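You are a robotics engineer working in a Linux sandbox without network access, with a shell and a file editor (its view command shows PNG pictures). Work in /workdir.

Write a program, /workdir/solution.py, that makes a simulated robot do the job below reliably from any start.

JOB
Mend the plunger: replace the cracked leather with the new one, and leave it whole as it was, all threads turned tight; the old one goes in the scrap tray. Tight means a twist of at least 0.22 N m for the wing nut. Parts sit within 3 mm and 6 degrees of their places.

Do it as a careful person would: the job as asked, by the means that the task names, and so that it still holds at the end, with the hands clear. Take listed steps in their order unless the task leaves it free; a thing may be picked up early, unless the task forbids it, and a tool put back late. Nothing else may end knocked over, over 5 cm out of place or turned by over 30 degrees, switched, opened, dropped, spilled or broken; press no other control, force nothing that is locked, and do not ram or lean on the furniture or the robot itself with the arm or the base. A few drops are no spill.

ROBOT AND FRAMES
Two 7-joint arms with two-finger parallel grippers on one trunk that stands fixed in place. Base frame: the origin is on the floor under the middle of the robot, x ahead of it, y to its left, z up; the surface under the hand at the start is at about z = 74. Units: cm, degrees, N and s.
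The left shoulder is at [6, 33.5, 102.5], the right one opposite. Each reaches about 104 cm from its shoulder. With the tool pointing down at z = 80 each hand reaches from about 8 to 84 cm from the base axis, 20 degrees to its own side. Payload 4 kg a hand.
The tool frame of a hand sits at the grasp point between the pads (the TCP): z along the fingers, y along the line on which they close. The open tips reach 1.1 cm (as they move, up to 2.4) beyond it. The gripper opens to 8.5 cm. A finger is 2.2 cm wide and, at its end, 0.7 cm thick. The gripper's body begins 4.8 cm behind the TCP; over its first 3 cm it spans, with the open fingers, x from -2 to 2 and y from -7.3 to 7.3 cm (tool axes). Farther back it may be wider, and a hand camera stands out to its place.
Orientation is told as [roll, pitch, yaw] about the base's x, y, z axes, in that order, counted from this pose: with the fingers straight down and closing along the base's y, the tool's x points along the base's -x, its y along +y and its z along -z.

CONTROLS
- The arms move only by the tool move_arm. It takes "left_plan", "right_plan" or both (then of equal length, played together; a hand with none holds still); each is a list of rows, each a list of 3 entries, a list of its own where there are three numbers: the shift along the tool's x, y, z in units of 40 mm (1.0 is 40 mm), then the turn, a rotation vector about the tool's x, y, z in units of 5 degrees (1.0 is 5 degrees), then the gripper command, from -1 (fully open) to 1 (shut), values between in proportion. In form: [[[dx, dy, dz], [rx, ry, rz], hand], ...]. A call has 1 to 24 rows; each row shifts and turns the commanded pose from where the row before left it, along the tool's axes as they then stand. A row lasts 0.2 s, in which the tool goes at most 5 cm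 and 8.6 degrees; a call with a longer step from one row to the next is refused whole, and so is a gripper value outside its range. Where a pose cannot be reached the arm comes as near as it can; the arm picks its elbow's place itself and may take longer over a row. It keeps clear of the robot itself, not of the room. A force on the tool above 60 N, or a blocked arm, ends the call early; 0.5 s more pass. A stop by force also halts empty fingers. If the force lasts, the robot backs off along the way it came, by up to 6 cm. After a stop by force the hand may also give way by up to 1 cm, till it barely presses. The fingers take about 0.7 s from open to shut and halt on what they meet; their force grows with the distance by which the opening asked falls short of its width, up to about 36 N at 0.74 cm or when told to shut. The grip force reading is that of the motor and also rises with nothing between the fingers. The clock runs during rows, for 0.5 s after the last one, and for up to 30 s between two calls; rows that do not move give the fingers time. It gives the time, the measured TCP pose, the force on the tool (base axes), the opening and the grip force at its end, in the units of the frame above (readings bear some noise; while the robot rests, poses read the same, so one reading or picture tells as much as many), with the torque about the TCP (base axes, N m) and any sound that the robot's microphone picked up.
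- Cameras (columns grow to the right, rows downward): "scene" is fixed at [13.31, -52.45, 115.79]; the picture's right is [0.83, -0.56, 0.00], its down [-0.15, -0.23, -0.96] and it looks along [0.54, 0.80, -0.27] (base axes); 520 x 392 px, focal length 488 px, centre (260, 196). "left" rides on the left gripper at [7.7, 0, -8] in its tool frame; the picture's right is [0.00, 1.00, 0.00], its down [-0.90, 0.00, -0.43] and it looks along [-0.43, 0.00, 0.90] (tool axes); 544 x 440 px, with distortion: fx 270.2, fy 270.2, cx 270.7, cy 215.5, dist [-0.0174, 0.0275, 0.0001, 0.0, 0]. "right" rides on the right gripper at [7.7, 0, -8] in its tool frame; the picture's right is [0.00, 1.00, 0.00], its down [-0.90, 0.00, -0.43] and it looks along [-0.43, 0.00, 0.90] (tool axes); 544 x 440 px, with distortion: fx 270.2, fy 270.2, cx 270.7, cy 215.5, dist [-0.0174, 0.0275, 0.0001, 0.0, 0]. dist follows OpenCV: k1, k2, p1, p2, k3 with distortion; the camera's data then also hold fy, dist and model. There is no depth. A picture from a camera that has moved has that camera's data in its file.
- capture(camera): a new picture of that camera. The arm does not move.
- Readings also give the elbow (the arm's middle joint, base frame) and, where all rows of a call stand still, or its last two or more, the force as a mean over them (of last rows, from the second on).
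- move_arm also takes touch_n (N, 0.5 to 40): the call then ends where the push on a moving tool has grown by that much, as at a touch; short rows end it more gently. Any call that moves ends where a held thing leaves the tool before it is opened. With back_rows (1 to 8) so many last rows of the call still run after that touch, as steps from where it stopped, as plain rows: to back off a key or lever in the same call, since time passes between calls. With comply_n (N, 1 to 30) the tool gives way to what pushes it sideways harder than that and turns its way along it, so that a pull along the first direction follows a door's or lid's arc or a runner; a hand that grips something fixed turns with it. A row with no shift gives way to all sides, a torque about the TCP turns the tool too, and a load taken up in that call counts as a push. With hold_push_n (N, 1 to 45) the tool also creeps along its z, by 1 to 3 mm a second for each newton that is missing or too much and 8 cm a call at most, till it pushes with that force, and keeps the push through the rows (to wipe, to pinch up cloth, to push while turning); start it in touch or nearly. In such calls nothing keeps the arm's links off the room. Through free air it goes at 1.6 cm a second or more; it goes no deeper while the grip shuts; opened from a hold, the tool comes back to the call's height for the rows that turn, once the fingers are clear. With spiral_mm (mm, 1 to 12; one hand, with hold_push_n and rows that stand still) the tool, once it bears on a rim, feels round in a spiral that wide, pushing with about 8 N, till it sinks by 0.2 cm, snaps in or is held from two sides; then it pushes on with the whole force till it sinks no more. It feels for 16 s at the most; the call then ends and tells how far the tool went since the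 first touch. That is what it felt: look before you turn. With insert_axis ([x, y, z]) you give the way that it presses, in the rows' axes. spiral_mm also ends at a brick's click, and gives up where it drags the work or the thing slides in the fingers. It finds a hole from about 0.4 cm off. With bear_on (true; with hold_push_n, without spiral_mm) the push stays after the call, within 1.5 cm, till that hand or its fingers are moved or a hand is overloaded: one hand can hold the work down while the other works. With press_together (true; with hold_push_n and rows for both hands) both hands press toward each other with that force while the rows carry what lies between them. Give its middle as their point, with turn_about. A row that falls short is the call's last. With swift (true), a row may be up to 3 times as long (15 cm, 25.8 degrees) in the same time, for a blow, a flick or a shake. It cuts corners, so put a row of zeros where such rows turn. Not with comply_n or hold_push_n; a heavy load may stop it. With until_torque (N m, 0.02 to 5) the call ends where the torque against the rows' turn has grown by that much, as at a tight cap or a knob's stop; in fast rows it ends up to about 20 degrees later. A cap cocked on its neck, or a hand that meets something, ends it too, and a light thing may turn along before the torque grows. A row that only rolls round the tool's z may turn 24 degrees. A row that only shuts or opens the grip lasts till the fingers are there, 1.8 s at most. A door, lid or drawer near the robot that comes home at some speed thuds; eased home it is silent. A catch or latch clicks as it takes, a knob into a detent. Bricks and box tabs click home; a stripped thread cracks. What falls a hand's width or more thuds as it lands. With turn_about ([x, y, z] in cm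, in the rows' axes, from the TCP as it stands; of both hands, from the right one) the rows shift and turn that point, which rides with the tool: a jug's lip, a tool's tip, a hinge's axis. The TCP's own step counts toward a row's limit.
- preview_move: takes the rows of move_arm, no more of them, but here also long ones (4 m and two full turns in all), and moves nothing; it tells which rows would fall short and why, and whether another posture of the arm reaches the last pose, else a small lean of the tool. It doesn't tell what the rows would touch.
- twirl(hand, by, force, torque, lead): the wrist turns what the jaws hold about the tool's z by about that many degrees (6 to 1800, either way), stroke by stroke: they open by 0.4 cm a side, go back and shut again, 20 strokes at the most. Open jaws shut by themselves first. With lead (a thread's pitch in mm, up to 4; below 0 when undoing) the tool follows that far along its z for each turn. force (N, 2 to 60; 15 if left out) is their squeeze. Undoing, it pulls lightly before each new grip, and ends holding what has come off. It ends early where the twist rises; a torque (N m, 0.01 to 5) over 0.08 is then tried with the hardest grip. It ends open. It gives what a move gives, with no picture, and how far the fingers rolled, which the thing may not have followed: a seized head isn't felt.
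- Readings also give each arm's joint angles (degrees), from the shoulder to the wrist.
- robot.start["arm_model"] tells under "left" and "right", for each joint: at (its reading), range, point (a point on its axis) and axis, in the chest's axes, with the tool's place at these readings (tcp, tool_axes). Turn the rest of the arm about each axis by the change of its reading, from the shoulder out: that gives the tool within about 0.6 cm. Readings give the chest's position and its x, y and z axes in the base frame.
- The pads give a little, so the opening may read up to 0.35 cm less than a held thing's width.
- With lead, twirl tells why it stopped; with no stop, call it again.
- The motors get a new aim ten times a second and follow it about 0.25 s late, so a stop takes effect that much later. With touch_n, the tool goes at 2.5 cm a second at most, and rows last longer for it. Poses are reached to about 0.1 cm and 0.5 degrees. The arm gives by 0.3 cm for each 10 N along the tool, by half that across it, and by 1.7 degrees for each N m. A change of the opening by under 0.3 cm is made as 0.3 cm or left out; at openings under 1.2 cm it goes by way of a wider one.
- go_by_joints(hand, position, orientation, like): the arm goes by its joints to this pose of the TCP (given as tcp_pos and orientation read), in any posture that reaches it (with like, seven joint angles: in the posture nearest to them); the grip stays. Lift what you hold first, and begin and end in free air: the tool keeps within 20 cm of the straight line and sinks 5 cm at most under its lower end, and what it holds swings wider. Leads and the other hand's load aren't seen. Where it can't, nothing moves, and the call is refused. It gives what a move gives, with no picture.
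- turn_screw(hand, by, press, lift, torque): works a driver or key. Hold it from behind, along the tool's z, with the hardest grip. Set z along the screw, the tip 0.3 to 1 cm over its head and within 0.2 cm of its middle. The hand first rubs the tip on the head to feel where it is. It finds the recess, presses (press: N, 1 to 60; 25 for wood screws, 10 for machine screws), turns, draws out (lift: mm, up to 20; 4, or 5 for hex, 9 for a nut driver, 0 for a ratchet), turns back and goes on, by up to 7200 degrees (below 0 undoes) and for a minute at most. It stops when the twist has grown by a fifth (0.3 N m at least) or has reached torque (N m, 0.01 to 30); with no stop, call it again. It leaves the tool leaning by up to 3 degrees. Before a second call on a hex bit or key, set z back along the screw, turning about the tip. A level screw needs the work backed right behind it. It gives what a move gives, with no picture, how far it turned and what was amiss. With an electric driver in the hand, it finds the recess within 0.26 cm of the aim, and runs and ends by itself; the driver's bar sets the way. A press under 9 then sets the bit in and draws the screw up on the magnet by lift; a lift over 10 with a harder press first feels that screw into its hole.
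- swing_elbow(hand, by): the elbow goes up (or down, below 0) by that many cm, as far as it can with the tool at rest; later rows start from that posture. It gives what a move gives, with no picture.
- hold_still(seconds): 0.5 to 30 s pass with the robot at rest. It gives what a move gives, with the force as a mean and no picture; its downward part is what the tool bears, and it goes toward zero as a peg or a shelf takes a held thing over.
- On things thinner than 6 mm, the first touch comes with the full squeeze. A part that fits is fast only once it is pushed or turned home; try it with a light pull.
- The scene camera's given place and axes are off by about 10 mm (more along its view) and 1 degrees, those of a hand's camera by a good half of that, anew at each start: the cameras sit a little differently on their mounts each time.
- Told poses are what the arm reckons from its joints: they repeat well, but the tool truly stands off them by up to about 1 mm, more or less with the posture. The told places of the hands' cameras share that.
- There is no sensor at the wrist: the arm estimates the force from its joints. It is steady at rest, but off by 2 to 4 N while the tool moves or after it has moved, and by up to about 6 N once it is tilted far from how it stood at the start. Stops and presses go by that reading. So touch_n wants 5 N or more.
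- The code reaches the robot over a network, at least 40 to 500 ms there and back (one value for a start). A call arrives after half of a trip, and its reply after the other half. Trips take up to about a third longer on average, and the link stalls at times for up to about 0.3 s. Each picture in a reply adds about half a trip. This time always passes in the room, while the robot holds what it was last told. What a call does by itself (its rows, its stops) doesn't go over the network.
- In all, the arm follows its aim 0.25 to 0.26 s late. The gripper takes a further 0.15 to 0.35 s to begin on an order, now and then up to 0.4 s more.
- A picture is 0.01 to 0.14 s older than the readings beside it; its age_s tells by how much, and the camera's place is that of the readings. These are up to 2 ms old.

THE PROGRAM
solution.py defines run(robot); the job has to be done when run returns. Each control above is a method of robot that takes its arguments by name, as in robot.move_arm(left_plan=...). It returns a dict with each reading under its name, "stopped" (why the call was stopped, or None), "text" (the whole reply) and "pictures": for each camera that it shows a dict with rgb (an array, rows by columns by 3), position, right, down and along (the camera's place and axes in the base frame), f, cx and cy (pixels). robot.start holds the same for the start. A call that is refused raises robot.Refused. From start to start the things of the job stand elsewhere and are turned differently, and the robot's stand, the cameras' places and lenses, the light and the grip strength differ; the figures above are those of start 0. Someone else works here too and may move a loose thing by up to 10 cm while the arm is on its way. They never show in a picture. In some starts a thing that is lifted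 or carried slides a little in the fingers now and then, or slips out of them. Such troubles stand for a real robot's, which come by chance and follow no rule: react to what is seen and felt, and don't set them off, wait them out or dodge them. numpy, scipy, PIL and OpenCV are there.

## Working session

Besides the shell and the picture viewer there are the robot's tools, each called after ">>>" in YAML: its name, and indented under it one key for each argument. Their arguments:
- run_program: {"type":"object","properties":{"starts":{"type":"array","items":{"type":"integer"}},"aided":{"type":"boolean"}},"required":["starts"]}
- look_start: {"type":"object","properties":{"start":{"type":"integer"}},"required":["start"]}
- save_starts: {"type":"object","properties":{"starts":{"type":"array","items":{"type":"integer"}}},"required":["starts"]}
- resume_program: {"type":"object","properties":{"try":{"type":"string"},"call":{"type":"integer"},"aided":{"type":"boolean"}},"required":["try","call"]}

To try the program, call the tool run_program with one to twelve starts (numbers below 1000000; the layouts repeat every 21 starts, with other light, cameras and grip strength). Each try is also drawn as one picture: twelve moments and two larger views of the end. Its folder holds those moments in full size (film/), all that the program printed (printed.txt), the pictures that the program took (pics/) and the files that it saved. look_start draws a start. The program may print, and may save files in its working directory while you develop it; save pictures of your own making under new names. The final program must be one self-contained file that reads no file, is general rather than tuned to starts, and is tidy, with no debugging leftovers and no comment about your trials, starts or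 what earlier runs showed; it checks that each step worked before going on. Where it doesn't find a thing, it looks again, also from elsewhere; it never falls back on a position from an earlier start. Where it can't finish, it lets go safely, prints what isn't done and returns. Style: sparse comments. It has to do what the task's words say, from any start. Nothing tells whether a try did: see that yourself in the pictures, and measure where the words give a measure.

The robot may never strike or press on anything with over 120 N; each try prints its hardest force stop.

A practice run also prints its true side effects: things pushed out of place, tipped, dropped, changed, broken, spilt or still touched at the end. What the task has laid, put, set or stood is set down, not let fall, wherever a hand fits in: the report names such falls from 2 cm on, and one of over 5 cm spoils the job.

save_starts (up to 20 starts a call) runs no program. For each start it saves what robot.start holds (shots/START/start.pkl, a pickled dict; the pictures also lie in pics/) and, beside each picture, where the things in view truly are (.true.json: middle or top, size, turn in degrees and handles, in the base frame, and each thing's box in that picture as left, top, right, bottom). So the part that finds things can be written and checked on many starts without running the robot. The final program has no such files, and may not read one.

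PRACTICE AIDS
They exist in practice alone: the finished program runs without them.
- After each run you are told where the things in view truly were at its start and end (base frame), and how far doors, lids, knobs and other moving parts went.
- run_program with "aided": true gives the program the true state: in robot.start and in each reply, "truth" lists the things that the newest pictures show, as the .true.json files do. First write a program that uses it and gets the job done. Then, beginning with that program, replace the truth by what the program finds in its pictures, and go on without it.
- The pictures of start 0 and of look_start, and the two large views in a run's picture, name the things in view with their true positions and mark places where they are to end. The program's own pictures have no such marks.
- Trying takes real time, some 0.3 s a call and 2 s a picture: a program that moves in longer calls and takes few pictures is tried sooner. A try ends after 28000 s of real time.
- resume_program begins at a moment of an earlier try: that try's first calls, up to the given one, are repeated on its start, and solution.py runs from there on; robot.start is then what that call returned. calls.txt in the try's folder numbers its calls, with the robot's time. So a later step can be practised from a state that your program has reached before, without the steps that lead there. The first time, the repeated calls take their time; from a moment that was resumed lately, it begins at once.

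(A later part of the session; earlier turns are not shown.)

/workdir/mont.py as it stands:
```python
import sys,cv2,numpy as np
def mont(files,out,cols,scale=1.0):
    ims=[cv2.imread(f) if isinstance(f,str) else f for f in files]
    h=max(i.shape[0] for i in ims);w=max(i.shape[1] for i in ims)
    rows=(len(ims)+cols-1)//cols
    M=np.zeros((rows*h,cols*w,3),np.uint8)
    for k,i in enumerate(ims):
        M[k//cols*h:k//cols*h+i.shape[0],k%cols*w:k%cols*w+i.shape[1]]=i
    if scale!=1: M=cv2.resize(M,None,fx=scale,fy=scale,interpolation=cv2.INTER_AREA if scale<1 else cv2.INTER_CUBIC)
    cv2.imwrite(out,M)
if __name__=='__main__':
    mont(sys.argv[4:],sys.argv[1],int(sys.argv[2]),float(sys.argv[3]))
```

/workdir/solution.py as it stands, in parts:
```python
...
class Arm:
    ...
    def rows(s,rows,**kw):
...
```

>>> resume_program:
  try: "015_start0"
  call: 300
  aided: true

```text
start 0: the program ran to its end; ended at 598 s after 25 calls; force stops 0; side effects: pl nut is still touched; picture: runs/016_start0/film.png
truly, at the start (base frame, cm): new leather middle [58.0, 5.0, 81.3], turned -90.0 degrees; plunger spacer middle [58.0, 5.0, 82.8], turned -90.0 degrees; new leather middle [57.3, -6.0, 74.8], turned -173.0 degrees; plunger follower middle [58.0, 5.0, 85.0], turned -90.0 degrees; nylon guide disc middle [58.0, 5.0, 86.6], turned -90.0 degrees; wing nut middle [58.0, 5.0, 88.2], turned -90.0 degrees; cracked leather middle [58.0, 5.0, 84.3], turned -90.0 degrees; scrap top [59.0, 32.0, 74.4], turned -90.0 degrees; scrap tray middle [59.0, 32.0, 75.2], turned -90.0 degrees
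truly, at the end (base frame, cm): new leather middle [58.0, 5.0, 81.3], turned -90.0 degrees; plunger spacer middle [58.0, 5.1, 82.8], turned -90.0 degrees; new leather middle [58.0, 5.0, 84.3], turned -174.0 degrees; plunger follower middle [58.0, 5.1, 85.0], turned -91.0 degrees; nylon guide disc middle [57.9, 5.0, 86.6], turned -90.0 degrees; wing nut middle [58.0, 5.0, 88.2], turned 70.0 degrees; cracked leather middle [45.0, 14.0, 74.8], turned -89.0 degrees; scrap top [59.0, 32.0, 74.4], turned -90.0 degrees; plunger leaflet middle [84.4, 5.8, 87.3], turned -91.0 degrees; scrap tray middle [59.0, 32.0, 75.2], turned -90.0 degrees
grip [58.07  5.05 90.2 ] -123.9 -0.06 4.0 142.0 ([58.0, 5.0, 86.6], -90.0, 0)
tight 0.3 [58.07  5.05 90.19] -135.7 0.0 4.0 130.0 ([58.0, 5.0, 86.6], -90.0, 0)
grip [58.06  5.02 90.24] -135.8 -0.1 4.0 130.0 ([58.0, 5.0, 86.6], -90.0, 0)
tight 0.3 [58.06  5.02 90.24] -147.9 -0.05 4.0 118.0 ([58.0, 5.0, 86.6], -90.0, 0)
grip [58.06  5.01 90.24] -148.0 -0.12 4.0 118.0 ([57.9, 5.0, 86.6], -90.0, 0)
tight 0.3 [58.06  5.01 90.24] -159.8 -0.21 4.0 106.0 ([57.9, 5.0, 86.6], -90.0, 0)
grip [58.    4.97 90.21] -159.8 -0.2 4.0 106.0 ([57.9, 5.0, 86.6], -90.0, 0)
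tight 0.3 [57.99  4.98 90.21] -171.6 -0.31 4.0 95.0 ([57.9, 5.0, 86.6], -90.0, 0)
grip [57.99  4.98 90.23] -172.0 -0.17 4.0 94.0 ([57.9, 5.0, 86.6], -90.0, 0)
   STOP 579.7 [57.99  4.99 90.23] stopped in row 5 (right hand): the torque grew by the amount asked; th
tight 0.35 [57.99  4.99 90.23] 179.5 -0.38 4.0 86.0 ([57.9, 5.0, 86.6], -90.0, 0)
grip [57.99  4.99 90.25] 179.6 -0.21 4.0 86.0 ([57.9, 5.0, 86.6], -90.0, 0)
   STOP 585.9 [57.99  5.   90.24] stopped in row 5 (right hand): the torque grew by the amount asked; th
tight 0.4 [57.99  5.   90.24] 171.1 -0.35 4.0 80.0 ([57.9, 5.0, 86.6], -90.0, 0)
grip [57.99  5.   90.24] 171.7 -0.21 4.0 80.0 ([57.9, 5.0, 86.6], -90.0, 0)
   STOP 591.9 [57.96  5.01 90.23] stopped in row 6 (right hand): the torque grew by the amount asked; th
tight 0.5 [57.96  5.01 90.23] 160.9 -0.37 4.0 74.0 ([57.9, 5.0, 86.6], -90.0, 0)
grip [57.96  5.01 90.24] 161.2 -0.28 4.0 74.0 ([57.9, 5.0, 86.6], -90.0, 0)
   STOP 597.5 [57.96  5.02 90.23] stopped in row 4 (right hand): the torque grew by the amount asked; th
tight 0.6 [57.96  5.02 90.23] 155.9 -0.25 4.0 70.0 ([57.9, 5.0, 86.6], -90.0, 0)
```

```bash
cd /workdir; mkdir -p src; cat > crop.py <<'E'
import cv2,sys,numpy as np
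from mont import mont
def crop(f,cx,cy,h,s):
    im=cv2.imread(f) if isinstance(f,str) else f
    c=cv2.getRectSubPix(im,(2*h,2*h),(cx-0.5,cy-0.5))
    return cv2.resize(c,None,fx=s,fy=s,interpolation=cv2.INTER_CUBIC)
E
python3 - <<'E'
from crop import *
import glob
a=sorted(glob.glob('runs/008_start0/pics/*right.png')); print(a)
mont([crop('runs/002_start0/pics/026_right.png',259,380,60,5),crop('runs/002_start0/pics/026_right.png',259,280,60,5),crop('runs/002_start0/pics/026_right.png',97,170,60,5),
 crop(a[3],255,290,100,3),crop(a[5],255,290,100,3),crop(a[8],255,250,75,4)],'v/a.png',3)
E
```

```text
['runs/008_start0/pics/181_right.png', 'runs/008_start0/pics/189_right.png', 'runs/008_start0/pics/192_right.png', 'runs/008_start0/pics/196_right.png', 'runs/008_start0/pics/200_right.png', 'runs/008_start0/pics/206_right.png', 'runs/008_start0/pics/215_right.png', 'runs/008_start0/pics/218_right.png', 'runs/008_start0/pics/222_right.png', 'runs/008_start0/pics/231_right.png', 'runs/008_start0/pics/235_right.png', 'runs/008_start0/pics/238_right.png', 'runs/008_start0/pics/247_right.png', 'runs/008_start0/pics/249_right.png', 'runs/008_start0/pics/252_right.png', 'runs/008_start0/pics/264_right.png']
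```

View /workdir/v/a.png

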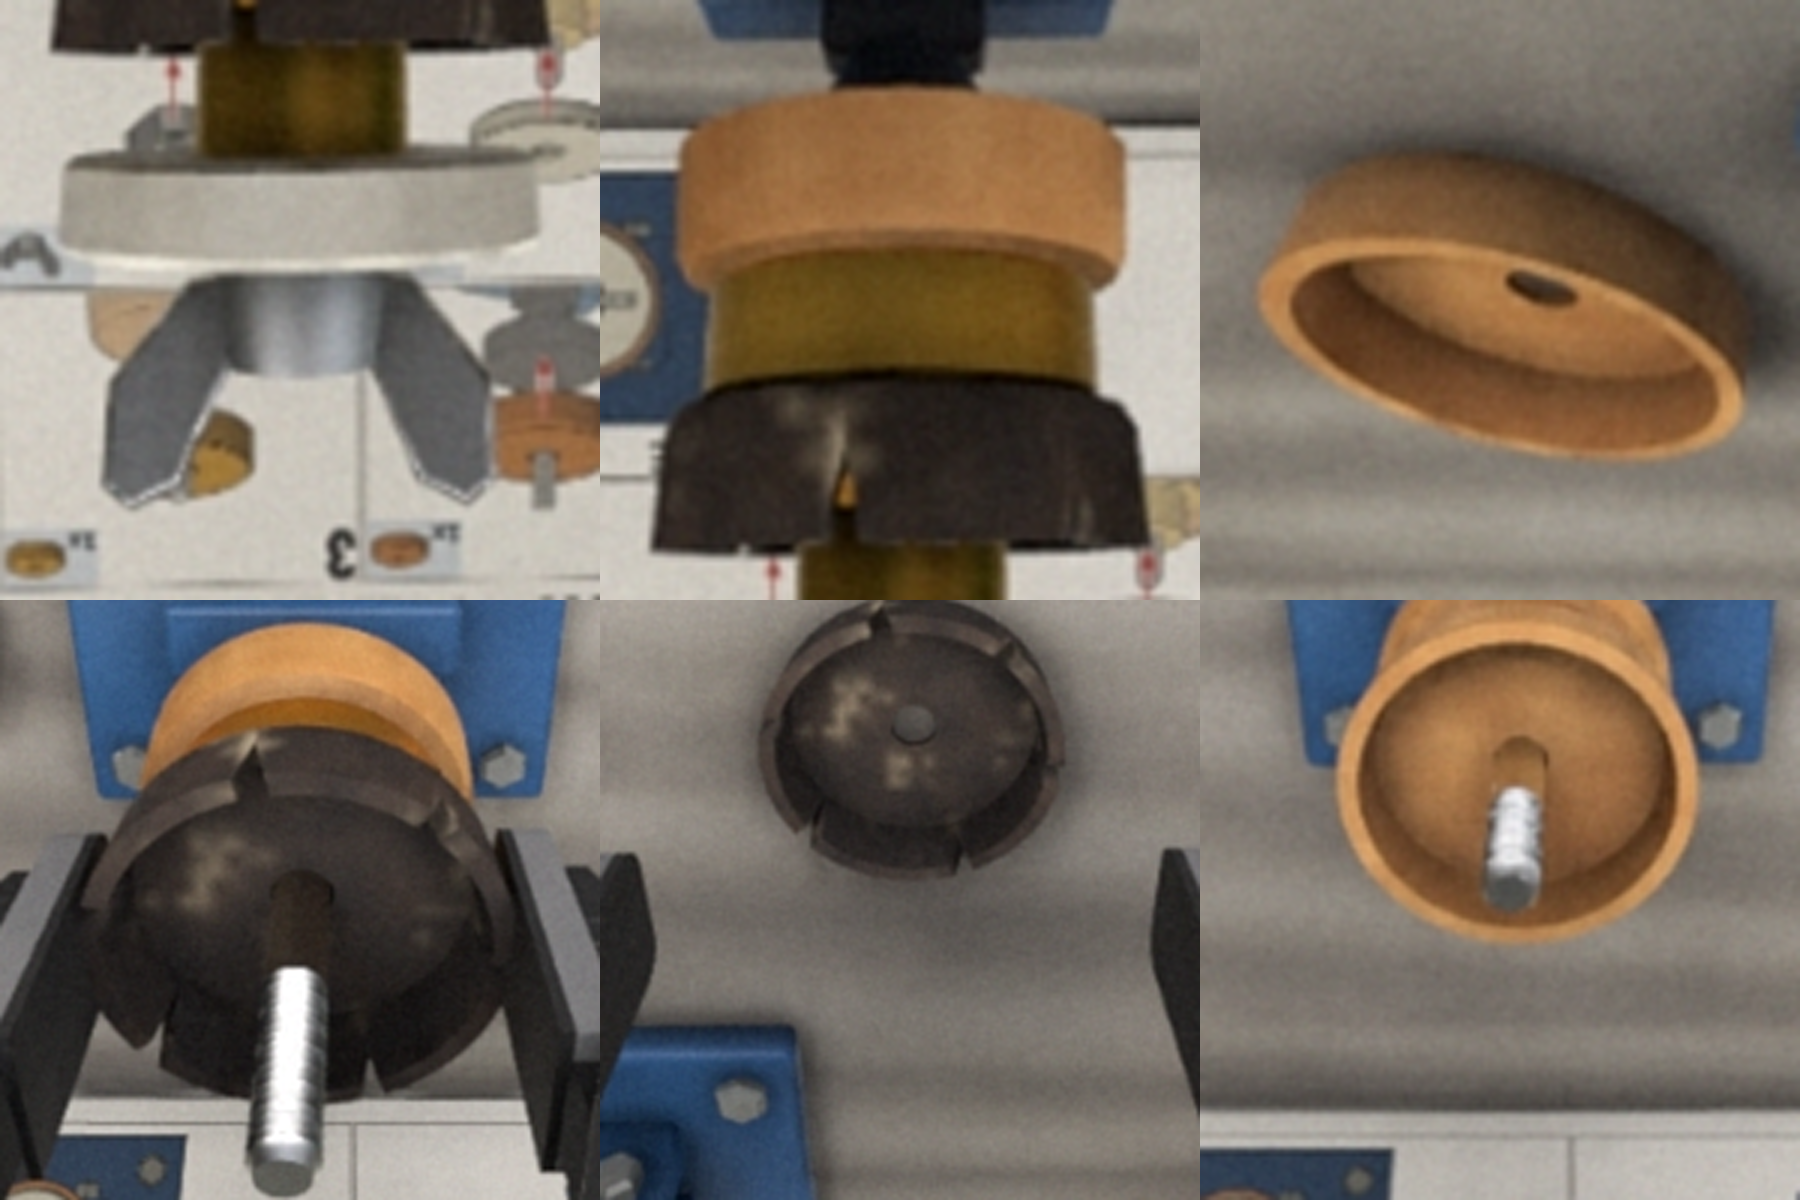

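```bash
cd /workdir; cat > src/motion.py <<'E'
import cv2
import numpy as np
from scipy.optimize import least_squares
from scipy.spatial.transform import Rotation

UP = np.array([0.0, 0.0, 1.0])
DOWN = np.diag([-1.0, 1.0, -1.0])
OPEN = 8.5


class Trouble(Exception):
    """A step did not work out."""


class Slipped(Trouble):
    """The held part has left the fingers."""


def turned(rotvec):
    return Rotation.from_rotvec(np.asarray(rotvec, float), degrees=True).as_matrix()


def rotvec(matrix):
    return Rotation.from_matrix(matrix).as_rotvec(degrees=True)


def tool_axes(yaw, pitch=0.0):
    return turned(yaw * UP) @ turned([0, pitch, 0]) @ DOWN


def wrap(angle, period=360.0):
    return (angle + period / 2) % period - period / 2


def heading(v):
    return float(np.degrees(np.arctan2(v[1], v[0])))


def length(v):
    return float(np.linalg.norm(v))


def point(xy, z):
    return np.array([xy[0], xy[1], z], float)


def tip_reach(opening):
    """How far the finger tips stand beyond the TCP at this opening."""
    return float(np.interp(opening, [0.5, 2.3, 4.05, 5.7, 7.05, 8.5], [2.45, 2.42, 2.27, 1.98, 1.66, 1.12]))


class Arm:
    """One arm. Rows are relative to the commanded pose, so that pose is tracked as aim and aim_axes."""

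    def __init__(self, robot, side, readings):
        self.robot, self.side, self.readings = robot, side, readings
        self.sign = 1.0 if side == "left" else -1.0
        model = robot.start["arm_model"][side]
        joints = np.array(model["point"])
        self.shoulder = np.array(readings["chest position"]) + joints[1]
        self.span = length(joints[3] - joints[1]) + length(joints[5] - joints[3])
        self.hand_length = length(np.array(model["tcp"]) - joints[5])
        self.aim, self.aim_axes = self.pos, self.axes
        self.asked = OPEN
        self.holding = False
        self.mount = np.zeros(6)
        self.calibrated = False

    def read(self, name):
        return np.array(self.readings[f"{self.side}_{name}"], float)

    @property
    def pos(self):
        return self.read("tcp_pos")

    @property
    def axes(self):
        return Rotation.from_euler("xyz", self.read("orientation"), degrees=True).as_matrix() @ DOWN

    @property
    def width(self):
        return float(self.read("width"))

    @property
    def yaw(self):
        return wrap(heading(self.aim_axes[:, 1]) - 90)

    def slack(self, pos, axes=DOWN):
        """The arm's spare reach at this pose."""
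        return self.span - length(pos - self.hand_length * axes[:, 2] - self.shoulder)

    def wrist_angle(self, xy, yaw):
        """About where the last joint stands with the tool pointing down there."""
        return wrap(180 + self.sign * (heading(np.asarray(xy)[:2] - self.shoulder[:2]) - yaw))

    def easy_yaw(self, xy):
        """The yaw nearest to straight ahead that keeps the last joint off its limit."""
        bearing = heading(np.asarray(xy)[:2] - self.shoulder[:2])
        return self.sign * max(0.0, self.sign * bearing + 22)

    def row(self, shift=(0, 0, 0), turn=(0, 0, 0), opening=None):
        if opening is not None:
            self.asked = opening
        return [[float(s) / 4 for s in shift], [float(t) / 5 for t in turn],
                float(np.clip(1 - 2 * self.asked / OPEN, -1, 1))]

    def play(self, rows, **options):
        """Runs the rows; returns why they were stopped, or None."""
        for first in range(0, len(rows), 24):
            batch = rows[first:first + 24]
            reply = self.robot.move_arm(**{f"{self.side}_plan": batch}, **options)
            self.readings.update(reply)
            for shift, turn, _ in batch:
                self.aim = self.aim + self.aim_axes @ np.array(shift) * 4
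                self.aim_axes = self.aim_axes @ turned(np.array(turn) * 5)
            stop = reply["stopped"]
            if "spiral_mm" in options or (stop and "row's line" not in stop):
                self.aim, self.aim_axes = self.pos, self.axes
            elif stop or "hold_push_n" in options:
                self.aim[2] = self.pos[2]
            if stop:
                return stop
        return None

    def rows_to(self, pos, axes, step, turn=None):
        """Rows along a straight line; turn gives the way round for a turn about the vertical."""
        spin = np.zeros(3) if turn is None else turn * UP
        rest = rotvec(self.aim_axes.T @ turned(-spin) @ axes)
        way = pos - self.aim
        count = max(1, int(np.ceil(max(length(way) / step, (length(spin) + length(rest)) / 8))))
        poses = [turned(spin * k / count) @ self.aim_axes @ turned(rest * k / count) for k in range(count + 1)]
        return [self.row(a.T @ way / count, rotvec(a.T @ b)) for a, b in zip(poses, poses[1:])]

    def go(self, pos, yaw=None, opening=None, step=3.5, axes=None):
        """Moves through free air and checks that it got there."""
        pos, turn = np.array(pos, float), None
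        if opening is not None:
            self.asked = opening
        if yaw is not None:
            swing = wrap(heading(pos - self.shoulder) - heading(self.aim - self.shoulder))
            about = swing - self.sign * (self.wrist_angle(pos, yaw) - self.read("joint angles")[6])
            turn = about + wrap(yaw - self.yaw - about)
            axes = tool_axes(yaw) if axes is None else axes
        axes = self.aim_axes if axes is None else axes
        stop = self.play(self.rows_to(pos, axes, step, turn) + [self.row()])
        gap, skew = self.pos - self.aim, rotvec(self.aim_axes.T @ self.axes)
        short = length(gap) > 0.5 or length(skew) > 2.5
        gain = 1.0 if short else 0.2
        self.aim, self.aim_axes = self.aim + gain * gap, self.aim_axes @ turned(gain * skew)
        if self.holding and (self.width < 0.2 or (stop and "left the tool" in stop)):
            self.holding = False
            raise Slipped("the part slipped out of the fingers")
        if stop or short:
            raise Trouble(f"the {self.side} arm did not get to {pos.round(1)}: {stop or 'out of reach'}")

    def rise(self, z, **options):
        self.go(point(self.aim, z), **options)

    def settle(self, pos, tolerance=0.05):
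        """Goes to pos and works off what the joints' friction leaves."""
        self.go(pos)
        for _ in range(3):
            miss = pos - self.pos
            if length(miss[:2]) < tolerance:
                break
            self.aim = self.aim - 0.45 * miss
            self.go(pos)

    def feel(self, z, force=6.0, step=0.15):
        """Moves straight up or down to z; tells whether something stopped it."""
        return bool(self.play(self.rows_to(point(self.aim, z), self.aim_axes, step), touch_n=force))

    def jaws(self, opening):
        self.holding = False
        self.play([self.row(opening=opening)])

    def roll_rows(self, angle, lead=0.0, step=22.5):
        count = int(np.ceil(abs(angle) / step))
        return [self.row([0, 0, lead * angle / 360 / count], [0, 0, angle / count]) for _ in range(count)]

E
cat > src/logger.py <<'E'


import pickle as _pk, traceback as _tb, sys as _sys, time as _time
class _Log:
    def __init__(s, robot):
        s.r=robot; s.start=robot.start; s.Refused=robot.Refused; s.now=dict(robot.start); s.pics=[]; s.calls=[]; s.n=0
    def __getattr__(s,name):
        def f(**kw):
            fr=_sys._getframe(1); st=[]
            while fr is not None and fr.f_code.co_name!='run':
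                st.append(fr.f_code.co_name); fr=fr.f_back
            out=getattr(s.r,name)(**kw); s.n+=1
            tag='/'.join(st[::-1][1:])
            if name=='capture':
                s.pics.append(dict(n=s.n,tag=tag,note=getattr(s,'_note',None) if '_note' in s.__dict__ else None,cam=kw['camera'],pic=out['pictures'][kw['camera']],truth=out.get('truth'),now={k:v for k,v in s.now.items() if k not in('pictures','truth','text')}))
            elif name!='preview_move':
                s.now.update(out); side='left' if 'left_plan' in kw or kw.get('hand')=='left' else 'right'
                s.calls.append(dict(n=s.n,tag=tag,side=side,opts={k:v for k,v in kw.items() if 'plan' not in k},**{k:v for k,v in out.items() if k!='pictures'}))
            return out
        return f
_run=run
def run(robot):
    L=_Log(robot)
    try: _run(L)
    except Exception: print(_tb.format_exc())
    _pk.dump(dict(start=robot.start,pics=L.pics,calls=L.calls),open('log.pkl','wb'))
E
sed -i 's/^_run=run/_run=run; _run.__code__=_run.__code__.replace(co_name="main")/' src/logger.py
cat > src/aided.py <<'E'

def run(robot):
    R=dict(robot.start); arms={s:Arm(robot,s,R) for s in('left','right')}
    a,b=arms['right'],arms['left']
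    P={'wing nut':(4.0,5.4,0.48,87.1),'nylon guide disc':(5.2,6.8,0.1,86.2),'plunger follower':(2.4,3.4,1.3,83.9),'cracked leather':(5.6,7.4,0.15,83.5),'new leather':(5.6,7.2,0.15,83.5)}
    known={}
    def upd(tr):
        for t in tr:
            if 'centre' in t and not(t['name']=='new leather' and abs(t['centre'][2]-81.3)<0.2): known[t['name']]=t
    upd(R['truth'])
    def cap(arm,note):
        robot._note=note; upd(robot.capture(camera=arm.side)['truth'])
    c=np.array(known['wing nut']['centre'][:2])
    b.go([32,42,108],b.easy_yaw([32,42]))
    a.go(point(c+[-12,-8],100),a.easy_yaw(c+[-12,-8])); cap(a,'overview')
    a.go(point(c+[-4,0],95),0); cap(a,'cal')
    for y in [-5,-95,-185,-275]:
        a.go(point(c,91.5),y); cap(a,'cal')
    a.go(point(c,91.5),-180,opening=5.4); a.settle(point(c,89.85))
    for k in range(16):
        a.play([a.row(opening=0)]+a.roll_rows(-180,0.125))
        z=a.pos[2]; a.play([a.row([0,0,-0.3])])
        if a.pos[2]-z>0.12: break
        a.play([a.row([0,0,0.3]),a.row(opening=5.2)]+a.roll_rows(180))
    print('strokes',k+1)
    lp=np.array(known['new leather']['centre'][:2]); spots=[]
    for d in [(-15,-10),(-15,0),(-15,10),(-15,-20),(-24,-5),(-24,5),(-24,-15),(-5,-16),(-24,14)]:
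        if length(c+d-lp)>9.5: spots.append(c+d)
    def gz(n): return P[n][2]+tip_reach(P[n][0])
    def park(arm,n,xy,floor=74,z=None):
        arm.holding=True
        try:
            arm.rise(z or 89+gz(n),step=0.8); cap(arm,'held '+n)
            arm.go(point(xy,arm.aim[2]),arm.easy_yaw(xy)); arm.rise(floor+1+gz(n)); cap(arm,'held '+n)
            arm.feel(floor-0.4+gz(n))
        except Slipped: print('slip',n,R['t'],arm.pos)
        arm.jaws(P[n][1]); arm.rise(83); cap(arm,'table '+n); arm.rise(92.5)
    def pick(arm,n):
        for i in range(3):
            t=known[n]; xy=np.array(t['centre'][:2]); y=arm.easy_yaw(xy)
            if xy[0]>c[0]+4 and abs(xy[1]-c[1])<8: y=-50 if xy[1]<c[1]+1 and xy[1]>c[1]-2 else -90
            if n=='wing nut': y=wrap(t['yaw']+90+70,180)-70
            arm.go(point(xy,92.5),y,opening=OPEN); cap(arm,'table '+n); arm.rise(81); cap(arm,'table '+n)
            if length(np.array(known[n]['centre'][:2])-xy)<0.3: break
            print('moved',n,xy,known[n]['centre']); arm.rise(92.5)
        if known[n]['tilt']>10 and n!='cracked leather' and not(n=='nylon guide disc' and known[n]['tilt']>170): raise Trouble(str(known[n]))
        arm.jaws(P[n][1]); arm.settle(point(xy,known[n]['foot_top_z'][0]+gz(n))); arm.jaws(0); arm.holding=True
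    park(a,'wing nut',spots[0])
    for n,s in zip(list(P)[1:4],spots[1:]):
        a.go(point(c,92.5),0,opening=P[n][1]); cap(a,'stack '+n); a.settle(point(c,P[n][3]+gz(n))); a.jaws(0)
        park(a,n,s)
    for n in ['new leather','plunger follower','nylon guide disc','wing nut']:
        for i in range(3):
            try:
                pick(a,n); a.rise(a.aim[2]+1.5); cap(a,'held '+n)
                a.rise(89+gz(n)); a.go(point(c,89+gz(n)),0); a.settle(point(c,88.7+gz(n))); cap(a,'held '+n)
                off=np.array(known[n]['centre'][:2])-a.pos[:2]
                if length(off)>0.12 or known[n]['tilt']>2: print('off',n,off,known[n]['tilt']); a.settle(point(c-off,88.7+gz(n)))
                a.feel(P[n][3]+gz(n)-0.4,step=0.25); print('seat',n,round(a.pos[2]-gz(n)-P[n][3],2))
                break
            except Slipped:
                print('slip',n,R['t'],a.pos); a.jaws(OPEN); a.rise(93); cap(a,'search '+n)
        if n!='wing nut': a.jaws(P[n][1]); a.rise(92.5); cap(a,'stack '+n)
    a.play(a.roll_rows(180),hold_push_n=5)
    for k in range(15):
        a.play([a.row(opening=5.2)]+a.roll_rows(-180)+[a.row(opening=0)])
        if a.play(a.roll_rows(180,0.125),until_torque=0.35): break
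    print('strokes',k+1)
    a.jaws(5.4); a.rise(92.5); cap(a,'stack wing nut')
    a.go([32,-42,105],a.easy_yaw([32,-42]))
    t=np.array(known['scrap tray']['centre'][:2]) if 'scrap tray' in known else c+[1,27]
    for y,z in [(30,100),(30,86),(120,86),(210,92),(300,86)]:
        b.go(point(t,z),y); cap(b,'cal tray')
    b.go(point(t,93),30)
    pick(b,'cracked leather'); park(b,'cracked leather',np.array(known['scrap tray']['centre'][:2]),74.4)
E
cat src/motion.py src/aided.py src/logger.py > solution.py
```

```text
(no output)
```

>>> run_program:
  starts: [1,2]
  aided: true

```text
start 1: the program ran to its end; ended at 417 s after 229 calls; force stops 0; side effects: none; picture: runs/017_start1/film.png
truly, at the start (base frame, cm): new leather middle [58.0, -10.0, 81.3], turned -90.0 degrees; plunger spacer middle [58.0, -10.0, 82.8], turned -90.0 degrees; new leather middle [62.3, -22.9, 74.8], turned 67.0 degrees; plunger follower middle [58.0, -10.0, 85.0], turned -90.0 degrees; nylon guide disc middle [58.0, -10.0, 86.6], turned -90.0 degrees; wing nut middle [58.0, -10.0, 88.2], turned -90.0 degrees; cracked leather middle [58.0, -10.0, 84.3], turned -90.0 degrees; scrap top [59.0, 17.0, 74.4], turned -90.0 degrees; scrap tray middle [59.0, 17.0, 75.2], turned -90.0 degrees
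truly, at the end (base frame, cm): new leather middle [58.0, -10.0, 81.3], turned -90.0 degrees; plunger spacer middle [58.0, -10.0, 82.8], turned -90.0 degrees; new leather middle [58.1, -10.0, 84.3], turned 78.0 degrees; plunger follower middle [57.9, -10.0, 85.0], turned -90.0 degrees; nylon guide disc middle [58.1, -9.9, 86.6], turned -90.0 degrees; wing nut middle [58.0, -10.0, 88.2], turned 55.0 degrees; cracked leather middle [42.8, -30.4, 74.8], turned -106.0 degrees; scrap top [59.0, 17.0, 74.4], turned -90.0 degrees
strokes 13
seat new leather 0.09
seat plunger follower 0.02
seat nylon guide disc -0.06
seat wing nut 0.79
strokes 12
Traceback (most recent call last):
  File "solution.py", line 279, in run
    try: _run(L)
         ~~~~^^^
  File "solution.py", line 255, in main
    pick(b,'cracked leather'); park(b,'cracked leather',np.array(known['scrap tray']['centre'][:2]),74.4)
    ~~~~^^^^^^^^^^^^^^^^^^^^^
  File "solution.py", line 223, in pick
    arm.go(point(xy,92.5),y,opening=OPEN); cap(arm,'table '+n); arm.rise(81); cap(arm,'table '+n)
    ~~~~~~^^^^^^^^^^^^^^^^^^^^^^^^^^^^^^^
  File "solution.py", line 154, in go
    raise Trouble(f"the {self.side} arm did not get to {pos.round(1)}: {stop or 'out of reach'}")
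<run_path>.Trouble: the left arm did not get to [ 42.8 -30.4  92.5]: out of reach

start 2: the program ran to its end; ended at 9 s after 4 calls; force stops 0; side effects: none; picture: runs/017_start2/film.png
truly, at the start (base frame, cm): new leather middle [68.0, -10.0, 81.3], turned -90.0 degrees; plunger spacer middle [68.0, -10.0, 82.8], turned -90.0 degrees; new leather middle [63.4, -33.5, 74.8], turned -40.0 degrees; plunger follower middle [68.0, -10.0, 85.0], turned -90.0 degrees; nylon guide disc middle [68.0, -10.0, 86.6], turned -90.0 degrees; wing nut middle [68.0, -10.0, 88.2], turned -90.0 degrees; cracked leather middle [68.0, -10.0, 84.3], turned -90.0 degrees; scrap top [69.0, 17.0, 74.4], turned -90.0 degrees; scrap tray middle [69.0, 17.0, 75.2], turned -90.0 degrees
truly, at the end (base frame, cm): new leather middle [68.0, -10.0, 81.3], turned -90.0 degrees; plunger spacer middle [68.0, -10.0, 82.8], turned -90.0 degrees; new leather middle [63.4, -33.5, 74.8], turned -40.0 degrees; plunger follower middle [68.0, -10.0, 85.0], turned -90.0 degrees; nylon guide disc middle [68.0, -10.0, 86.6], turned -90.0 degrees; wing nut middle [68.0, -10.0, 88.2], turned -90.0 degrees; cracked leather middle [68.0, -10.0, 84.3], turned -90.0 degrees; scrap top [69.0, 17.0, 74.4], turned -90.0 degrees; plunger leaflet middle [92.8, -4.4, 87.3], turned -80.0 degrees; scrap tray middle [69.0, 17.0, 75.2], turned -90.0 degrees
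Traceback (most recent call last):
  File "solution.py", line 279, in run
    try: _run(L)
         ~~~~^^^
  File "solution.py", line 196, in main
    a.go(point(c+[-4,0],95),0); cap(a,'cal')
    ~~~~^^^^^^^^^^^^^^^^^^^^^^
  File "solution.py", line 154, in go
    raise Trouble(f"the {self.side} arm did not get to {pos.round(1)}: {stop or 'out of reach'}")
<run_path>.Trouble: the right arm did not get to [ 64. -10.  95.]: out of reach
```

```bash
cd /workdir; ls -la runs/017_start1; df -h . | tail -1
```

```text
total 36384
drwxr-xr-x  4 agent agent     4096 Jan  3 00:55 .
drwxr-xr-x 19 agent agent     4096 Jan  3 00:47 ..
-rw-r--r--  1 agent agent     4603 Jan  1  1970 calls.txt
drwxr-xr-x  2 agent agent     4096 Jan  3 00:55 film
-rw-r--r--  1 agent agent  1430351 Jan  1  1970 film.png
-rw-r--r--  1 agent agent 35775973 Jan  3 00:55 log.pkl
drwxr-xr-x  2 agent agent     4096 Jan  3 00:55 pics
-rw-r--r--  1 agent agent      801 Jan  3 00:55 printed.txt
-rw-r--r--  1 agent agent    12708 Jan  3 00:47 solution.py
/dev/vda        252G  1.6G   80G   2% /
```

```bash
cd /workdir; cat > calls.py <<'E'
import pickle,sys,numpy as np
np.set_printoptions(suppress=True,precision=2,linewidth=200)
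L=pickle.load(open(f'runs/{sys.argv[1]}/log.pkl','rb'))
a,b=int(sys.argv[2]),int(sys.argv[3]); nm=sys.argv[4] if len(sys.argv)>4 else None
for c in L['calls']:
    if a<=c['n']<=b:
        s=c['side']; ex=[x[:150] for x in c['text'].split('\n') if not x.startswith(('left_','right_','t:','chest','right joints','left joints','stops so'))]
        ex=[x.replace('the force on the tool changed by as much as was asked; the commanded pose now lies on the row\'s line, as far along as','touch')[:90] for x in ex]
        tr=[(t['centre'],t['yaw'],t['tilt']) for t in c.get('truth') or [] if nm and nm in t['name'] and not (t['name']=='new leather' and abs(t['centre'][2]-81.3)<.1 and t['tilt']>175)]
        print(c['n'],c['t'],s[0],'/'.join(c['tag'].split('/')[-4:-1]),c[s+'_tcp_pos'],c[s+'_orientation'],'F',c[s+'_ft_force'],'w',c[s+'_width'],c[s+'_joint angles'] if nm=='J' else '',*ex,*tr)
E
python3 calls.py 017_start2 0 5 J; python3 calls.py 017_start1 0 8 J; python3 - <<'E'
import pickle
for s in range(20):
    d=pickle.load(open(f'shots/{s}/start.pkl','rb')); print(s,d['left_joint angles'],d['right_joint angles'],[round(d['pictures'][c]['f']) for c in d['pictures']],d['pictures']['right']['rgb'].shape,(d['pictures']['right']['position']-d['right_tcp_pos']).round(1),d['pictures']['right']['along'].round(2))
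E
```

```text
1 3.0 l go [31.92, 41.98, 107.92] [-0.4, 0.2, 40.2] F [2.8, -3.6, 1.1] w 8.51 [-27.1, -4.6, -6.6, 104.7, -1.0, 79.9, 160.5]
2 5.8 r go [56.07, -18.03, 99.95] [-0.2, 0.0, -5.5] F [-1.7, -1.5, -1.4] w 8.51 [161.2, -47.2, 107.8, 74.3, 44.5, 88.3, 126.8]
4 8.9 r go [63.33, -10.72, 95.41] [0.1, 0.1, -0.5] F [1.0, 1.4, -1.0] w 8.51 [175.4, -66.0, 94.4, 54.5, 67.7, 100.3, 128.6] right hand out of reach, approached as far as the arm can: row 4 (row 4: joint 1 at its en
1 2.8 l go [31.96, 42.03, 108.0] [-0.3, 0.1, 40.1] F [0.4, -2.0, 1.4] w 8.52 [-23.0, -4.7, -2.9, 104.6, -0.6, 80.0, 160.1]
2 4.7 r go [45.93, -17.94, 99.92] [-0.1, 0.3, -1.1] F [2.9, -0.8, 0.1] w 8.52 [-12.7, 26.4, -49.5, 91.4, 20.7, 72.2, 138.6]
4 6.4 r go [53.99, -9.97, 94.9] [-0.2, 0.0, -0.2] F [1.1, -1.5, 2.1] w 8.52 [2.8, 41.7, -43.6, 75.3, 28.7, 74.2, 133.0]
6 7.7 r go [58.0, -9.96, 91.48] [-0.1, 0.2, -5.0] F [1.5, -0.5, 2.3] w 8.52 [4.4, 47.6, -40.6, 69.3, 30.0, 73.5, 131.1]
8 11.0 r go [57.99, -10.01, 91.49] [-0.2, -0.1, -95.3] F [3.6, -0.7, 0.4] w 8.52 [14.0, 42.9, -19.1, 70.0, 13.8, 69.4, 51.5]
0 [0.7, 8.2, -21.2, 81.7, 3.0, 90.7, 158.3] [35.6, 7.6, -0.2, 77.3, 0.1, 95.0, 144.2] [488, 270, 270] (440, 544, 3) [-7.7 -0.   7.9] [ 0.43 -0.   -0.9 ]
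1 [9.2, 18.4, -28.0, 69.9, 8.6, 93.6, 144.5] [-24.6, 12.1, -54.6, 73.9, 9.9, 98.9, 152.1] [538, 270, 270] (440, 544, 3) [-7.7  0.   7.9] [ 0.43  0.   -0.9 ]
2 [5.9, 19.3, -31.9, 78.4, 10.1, 85.1, 142.8] [118.7, -26.0, 71.4, 84.5, 25.3, 103.0, 136.8] [538, 270, 270] (440, 544, 3) [-7.7  0.   7.9] [ 0.43  0.   -0.9 ]
3 [8.9, 18.6, -28.6, 71.1, 8.8, 92.4, 144.2] [-36.6, 21.3, -79.3, 82.2, 20.9, 93.3, 139.3] [499, 270, 270] (440, 544, 3) [-7.7  0.   7.9] [ 0.43 -0.   -0.9 ]
4 [-1.6, 10.7, -27.3, 83.7, 4.9, 86.8, 154.4] [-0.7, 16.3, -36.1, 71.8, 9.6, 94.8, 146.4] [527, 270, 270] (440, 544, 3) [-7.7  0.   7.9] [ 0.43  0.   -0.9 ]
5 [24.2, 10.9, -17.6, 74.7, 3.3, 94.8, 138.8] [-46.2, 22.8, -88.4, 87.2, 22.8, 91.8, 138.8] [511, 270, 270] (440, 544, 3) [-7.7 -0.   7.9] [ 0.43 -0.   -0.9 ]
6 [-2.2, 8.6, -25.0, 80.9, 3.6, 91.3, 157.6] [35.4, 8.5, -1.4, 77.5, 0.2, 93.9, 143.3] [525, 270, 270] (440, 544, 3) [-7.7  0.   7.9] [ 0.43  0.   -0.9 ]
7 [-0.8, 19.3, -39.5, 79.1, 12.1, 85.9, 142.0] [-9.0, 13.2, -39.9, 78.2, 8.4, 91.6, 150.1] [527, 270, 270] (440, 544, 3) [-7.7 -0.   7.9] [ 0.43 -0.   -0.9 ]
8 [14.4, 4.4, -19.9, 81.0, 1.5, 94.8, 145.9] [-39.7, 34.3, -84.0, 81.3, 34.2, 93.7, 139.5] [538, 270, 270] (440, 544, 3) [-7.7 -0.   7.9] [ 0.43 -0.   -0.9 ]
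9 [126.7, -36.0, 67.5, 91.8, 33.7, 101.5, 123.7] [-7.5, 17.9, -44.0, 84.1, 12.4, 83.0, 143.5] [443, 270, 270] (440, 544, 3) [-7.7 -0.1  7.9] [ 0.43  0.   -0.9 ]
10 [4.8, 13.5, -24.8, 78.4, 5.6, 89.3, 151.0] [-12.6, 16.4, -48.1, 81.1, 12.1, 87.7, 145.2] [538, 270, 270] (440, 544, 3) [-7.7  0.   7.9] [ 0.43  0.   -0.9 ]
11 [32.5, 6.3, -2.3, 77.2, 0.2, 96.5, 145.2] [-36.9, 20.6, -77.6, 85.1, 20.1, 90.2, 140.2] [504, 270, 270] (440, 544, 3) [-7.7 -0.1  7.9] [ 0.43  0.   -0.9 ]
12 [5.1, 14.2, -26.0, 73.1, 6.2, 94.1, 150.1] [2.0, 16.8, -33.7, 73.0, 9.1, 92.9, 145.9] [538, 270, 270] (440, 544, 3) [-7.7 -0.1  7.9] [ 0.43  0.   -0.9 ]
13 [27.3, 8.3, -10.5, 78.7, 1.5, 93.1, 142.3] [-29.3, 20.2, -68.8, 87.2, 18.9, 85.4, 140.2] [538, 270, 270] (440, 544, 3) [-7.7  0.   7.9] [ 0.43  0.   -0.9 ]
14 [11.9, 21.1, -26.8, 77.9, 9.4, 83.2, 141.6] [25.1, 0.9, -4.8, 81.3, 0.1, 97.8, 150.2] [538, 270, 270] (440, 544, 3) [-7.7 -0.   7.9] [ 0.43 -0.   -0.9 ]
15 [-18.0, 10.3, -44.2, 82.4, 7.2, 90.1, 154.2] [-17.2, 13.6, -49.3, 78.2, 10.3, 92.7, 149.3] [526, 270, 270] (440, 544, 3) [-7.7 -0.1  7.9] [ 0.43  0.   -0.9 ]
16 [-2.3, 16.6, -38.4, 74.1, 10.3, 92.7, 145.5] [-17.0, 22.9, -43.8, 79.9, 15.8, 83.4, 153.7] [516, 270, 270] (440, 544, 3) [-7.7  0.   7.9] [ 0.43 -0.   -0.9 ]
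17 [-0.5, 6.1, -18.4, 91.0, 1.9, 83.4, 161.9] [5.9, 17.0, -29.7, 71.9, 8.4, 93.1, 146.0] [474, 270, 270] (440, 544, 3) [-7.7 -0.   7.9] [ 0.43  0.   -0.9 ]
18 [6.2, 20.1, -33.1, 77.0, 10.9, 86.0, 141.6] [-48.7, 33.3, -88.7, 85.1, 33.4, 93.4, 142.4] [481, 270, 270] (440, 544, 3) [-7.7  0.   7.9] [ 0.43 -0.   -0.9 ]
19 [-11.4, 5.9, -29.9, 90.4, 3.1, 84.5, 161.4] [41.8, 14.9, -0.2, 76.1, 0.0, 88.9, 137.9] [538, 270, 270] (440, 544, 3) [-7.7 -0.   7.9] [ 0.43  0.   -0.9 ]
```

```bash
cd /workdir; cat >> src/motion.py <<'E'
    @property
    def rest_pos(self):
        return self.shoulder + [30.0, 7.0 * self.sign, 6.0]

    def unfold(self):
        """Takes up the plain elbow-up posture at the resting place."""
        yaw = self.easy_yaw(self.rest_pos)
        like = [-self.sign * heading(self.rest_pos - self.shoulder), 5, 0, 100, 0, 75, 158]
        try:
            self.readings.update(self.robot.go_by_joints(
                hand=self.side, position=self.rest_pos.tolist(), orientation=[0.0, 0.0, yaw], like=like))
        except self.robot.Refused as why:
            print(f"The {self.side} arm keeps its posture: {why}")
        self.aim, self.aim_axes = self.pos, self.axes
        self.go(self.rest_pos, yaw, OPEN)

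E
python3 - <<'E'
s=open('src/aided.py').read()
s=s.replace("b.go([32,42,108],b.easy_yaw([32,42]))","b.unfold(); a.unfold()")
s=s.replace("    def gz(n)","    spots=sorted(spots[:4],key=lambda s:s[1])\n    def gz(n)")
s=s.replace("arm.go(point(xy,92.5),y,opening=OPEN); cap(arm,'table '+n);","arm.go(point(xy,92.5),y,opening=OPEN); (n in('new leather','wing nut')) and cap(arm,'table '+n);")
s=s.replace("arm.rise(floor+1+gz(n)); cap(arm,'held '+n)","arm.rise(floor+1+gz(n))")
s=s.replace("arm.rise(83); cap(arm,'table '+n); arm.rise(92.5)","arm.rise(92.5); floor>74 and cap(arm,'table '+n)")
open('src/aided.py','w').write(s)
E
sed -i "s/except Exception: print(_tb.format_exc())/except Exception as e: print('CRASH',repr(e),[(f.name,f.lineno) for f in _tb.extract_tb(e.__traceback__)][1:])/" src/logger.py
cat src/motion.py src/aided.py src/logger.py > solution.py
```

```text
(no output)
```

>>> run_program:
  starts: [2,3,5,6,7,9]
  aided: true

```text
start 2: the program ran to its end; ended at 241 s after 98 calls; force stops 0; side effects: pl spacer is still touched; picture: runs/018_start2/film.png
truly, at the start (base frame, cm): new leather middle [68.0, -10.0, 81.3], turned -90.0 degrees; plunger spacer middle [68.0, -10.0, 82.8], turned -90.0 degrees; new leather middle [63.4, -33.5, 74.8], turned -40.0 degrees; plunger follower middle [68.0, -10.0, 85.0], turned -90.0 degrees; nylon guide disc middle [68.0, -10.0, 86.6], turned -90.0 degrees; wing nut middle [68.0, -10.0, 88.2], turned -90.0 degrees; cracked leather middle [68.0, -10.0, 84.3], turned -90.0 degrees; scrap top [69.0, 17.0, 74.4], turned -90.0 degrees; scrap tray middle [69.0, 17.0, 75.2], turned -90.0 degrees
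truly, at the end (base frame, cm): new leather middle [68.0, -9.9, 81.3], turned -90.0 degrees; plunger spacer middle [68.0, -9.9, 82.8], turned -90.0 degrees; new leather middle [63.4, -33.5, 74.8], turned -40.0 degrees; plunger follower middle [53.0, -10.0, 75.5], turned -89.0 degrees; nylon guide disc middle [53.0, -20.0, 74.4], turned -96.0 degrees; wing nut middle [53.0, -30.0, 75.1], turned 70.0 degrees; cracked leather middle [53.0, -10.0, 74.8], turned -89.0 degrees; scrap top [69.0, 17.0, 74.4], turned -90.0 degrees; plunger leaflet middle [92.8, -4.4, 87.3], turned -80.0 degrees; scrap tray middle [69.0, 17.0, 75.2], turned -90.0 degrees
strokes 13
CRASH Trouble('the right arm did not get to [ 68.  -10.   91.1]: stopped in row 8 (right hand): the arm was blocked (hand on something outside); the commanded pose is now the measured one') [('main', 248), ('park', 230), ('rise', 157), ('go', 154)]

start 3: the program ran to its end; ended at 443 s after 202 calls; force stops 0; side effects: none; picture: runs/018_start3/film.png
truly, at the start (base frame, cm): new leather middle [58.0, -10.0, 81.3], turned -90.0 degrees; plunger spacer middle [58.0, -10.0, 82.8], turned -90.0 degrees; new leather middle [46.4, -10.3, 74.8], turned 176.0 degrees; plunger follower middle [58.0, -10.0, 85.0], turned -90.0 degrees; nylon guide disc middle [58.0, -10.0, 86.6], turned -90.0 degrees; wing nut middle [58.0, -10.0, 88.2], turned -90.0 degrees; cracked leather middle [58.0, -10.0, 84.3], turned -90.0 degrees; scrap top [59.0, 17.0, 74.4], turned -90.0 degrees; scrap tray middle [59.0, 17.0, 75.2], turned -90.0 degrees
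truly, at the end (base frame, cm): new leather middle [58.0, -10.0, 81.3], turned -90.0 degrees; plunger spacer middle [58.0, -10.0, 82.8], turned -90.0 degrees; new leather middle [58.0, -10.0, 84.3], turned 175.0 degrees; plunger follower middle [58.0, -9.9, 85.0], turned -89.0 degrees; nylon guide disc middle [58.0, -9.9, 86.6], turned -90.0 degrees; wing nut middle [58.0, -10.0, 88.2], turned 29.0 degrees; cracked leather middle [43.0, 0.1, 74.8], turned -90.0 degrees; scrap top [59.0, 17.0, 74.4], turned -90.0 degrees
strokes 13
seat new leather 0.23
moved plunger follower [ 34.  -14.9] [33.8, -9.4, 75.1]
seat plunger follower -0.0
seat nylon guide disc -0.02
seat wing nut 0.77
strokes 12
CRASH Trouble('the right arm did not get to [ 32. -42. 105.]: out of reach') [('main', 267), ('go', 154)]

start 5: the program ran to its end; ended at 473 s after 229 calls; force stops 0; side effects: none; picture: runs/018_start5/film.png
truly, at the start (base frame, cm): new leather middle [68.0, -10.0, 81.3], turned -90.0 degrees; plunger spacer middle [68.0, -10.0, 82.8], turned -90.0 degrees; new leather middle [70.6, -24.0, 74.8], turned 35.0 degrees; plunger follower middle [68.0, -10.0, 85.0], turned -90.0 degrees; nylon guide disc middle [68.0, -10.0, 86.6], turned -90.0 degrees; wing nut middle [68.0, -10.0, 88.2], turned -90.0 degrees; cracked leather middle [68.0, -10.0, 84.3], turned -90.0 degrees; scrap top [69.0, 17.0, 74.4], turned -90.0 degrees
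truly, at the end (base frame, cm): new leather middle [68.0, -10.0, 81.3], turned -90.0 degrees; plunger spacer middle [68.0, -10.0, 82.8], turned -90.0 degrees; new leather middle [68.1, -10.0, 84.3], turned 48.0 degrees; plunger follower middle [68.1, -10.0, 85.0], turned -90.0 degrees; nylon guide disc middle [68.0, -10.0, 86.6], turned -90.0 degrees; wing nut middle [68.0, -10.0, 88.2], turned 47.0 degrees; cracked leather middle [69.0, 17.0, 75.2], turned -83.0 degrees; scrap top [69.0, 17.0, 74.4], turned -90.0 degrees; scrap tray middle [69.0, 17.0, 75.2], turned -90.0 degrees; plunger leaflet middle [88.7, -11.9, 87.3], turned -84.0 degrees
strokes 13
seat new leather 0.14
seat plunger follower -0.01
seat nylon guide disc 0.01
seat wing nut 0.69
strokes 12

start 6: the program ran to its end; ended at 184 s after 90 calls; force stops 0; side effects: pl spacer is still touched; picture: runs/018_start6/film.png
truly, at the start (base frame, cm): new leather middle [58.0, -5.0, 81.3], turned -90.0 degrees; plunger spacer middle [58.0, -5.0, 82.8], turned -90.0 degrees; new leather middle [56.3, 7.1, 74.8], turned -110.0 degrees; plunger follower middle [58.0, -5.0, 85.0], turned -90.0 degrees; nylon guide disc middle [58.0, -5.0, 86.6], turned -90.0 degrees; wing nut middle [58.0, -5.0, 88.2], turned -90.0 degrees; cracked leather middle [58.0, -5.0, 84.3], turned -90.0 degrees; scrap top [59.0, 22.0, 74.4], turned -90.0 degrees; scrap tray middle [59.0, 22.0, 75.2], turned -90.0 degrees
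truly, at the end (base frame, cm): new leather middle [58.0, -5.0, 81.3], turned -90.0 degrees; plunger spacer middle [58.0, -5.0, 82.8], turned -90.0 degrees; new leather middle [56.3, 7.1, 74.8], turned -110.0 degrees; plunger follower middle [43.0, -5.0, 75.5], turned -90.0 degrees; nylon guide disc middle [43.1, -15.0, 74.4], turned -90.0 degrees; wing nut middle [42.9, -25.0, 75.1], turned 81.0 degrees; cracked leather middle [43.0, -5.0, 74.8], turned -90.0 degrees; scrap top [59.0, 22.0, 74.4], turned -90.0 degrees; scrap tray middle [59.0, 22.0, 75.2], turned -90.0 degrees; plunger leaflet middle [89.5, -12.5, 87.3], turned -87.0 degrees
strokes 13
CRASH Trouble('the right arm did not get to [58.  -5.  91.1]: stopped in row 8 (right hand): the arm was blocked (hand on something outside); the commanded pose is now the measured one') [('main', 248), ('park', 230), ('rise', 157), ('go', 154)]

start 7: the program ran to its end; ended at 185 s after 96 calls; force stops 0; side effects: pl spacer is still touched; picture: runs/018_start7/film.png
truly, at the start (base frame, cm): new leather middle [58.0, -10.0, 81.3], turned -90.0 degrees; plunger spacer middle [58.0, -10.0, 82.8], turned -90.0 degrees; new leather middle [71.5, -9.9, 74.8], turned -33.0 degrees; plunger follower middle [58.0, -10.0, 85.0], turned -90.0 degrees; nylon guide disc middle [58.0, -10.0, 86.6], turned -90.0 degrees; wing nut middle [58.0, -10.0, 88.2], turned -90.0 degrees; cracked leather middle [58.0, -10.0, 84.3], turned -90.0 degrees; scrap top [59.0, 17.0, 74.4], turned -90.0 degrees; scrap tray middle [59.0, 17.0, 75.2], turned -90.0 degrees
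truly, at the end (base frame, cm): new leather middle [58.0, -10.1, 81.3], turned -90.0 degrees; plunger spacer middle [58.0, -10.1, 82.8], turned -90.0 degrees; new leather middle [71.5, -9.9, 74.8], turned -33.0 degrees; plunger follower middle [43.0, -10.0, 75.5], turned -90.0 degrees; nylon guide disc middle [43.0, -20.0, 74.4], turned -92.0 degrees; wing nut middle [43.0, -30.0, 75.1], turned 73.0 degrees; cracked leather middle [43.0, -10.1, 74.8], turned -90.0 degrees; scrap top [59.0, 17.0, 74.4], turned -90.0 degrees; scrap tray middle [59.0, 17.0, 75.2], turned -90.0 degrees; plunger leaflet middle [90.1, 1.2, 87.3], turned -91.0 degrees
strokes 13
CRASH Trouble('the right arm did not get to [ 58.  -10.   91.1]: stopped in row 8 (right hand): the arm was blocked (hand on something outside); the commanded pose is now the measured one') [('main', 248), ('park', 230), ('rise', 157), ('go', 154)]

start 9: the program ran to its end; ended at 515 s after 228 calls; force stops 0; side effects: none; picture: runs/018_start9/film.png
truly, at the start (base frame, cm): new leather middle [63.0, 5.0, 81.3], turned -90.0 degrees; plunger spacer middle [63.0, 5.0, 82.8], turned -90.0 degrees; new leather middle [62.4, -10.8, 74.8], turned 99.0 degrees; plunger follower middle [63.0, 5.0, 85.0], turned -90.0 degrees; nylon guide disc middle [63.0, 5.0, 86.6], turned -90.0 degrees; wing nut middle [63.0, 5.0, 88.2], turned -90.0 degrees; cracked leather middle [63.0, 5.0, 84.3], turned -90.0 degrees; scrap top [64.0, 32.0, 74.4], turned -90.0 degrees
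truly, at the end (base frame, cm): new leather middle [63.0, 5.0, 81.3], turned -90.0 degrees; plunger spacer middle [63.0, 5.0, 82.8], turned -90.0 degrees; new leather middle [63.0, 5.1, 84.3], turned 99.0 degrees; plunger follower middle [63.0, 5.0, 85.0], turned -89.0 degrees; nylon guide disc middle [63.0, 5.0, 86.6], turned -88.0 degrees; wing nut middle [63.0, 5.0, 88.2], turned 75.0 degrees; cracked leather middle [64.0, 31.9, 75.2], turned -69.0 degrees; scrap top [64.0, 32.0, 74.4], turned -90.0 degrees; scrap tray middle [64.0, 32.0, 75.2], turned -90.0 degrees; plunger leaflet middle [88.4, 10.0, 87.3], turned -94.0 degrees
strokes 13
seat new leather 0.18
seat plunger follower 0.03
seat nylon guide disc 0.07
moved wing nut [ 48.  -15.1] [41.3, -17.5, 75.1]
seat wing nut 1.2
strokes 12
```

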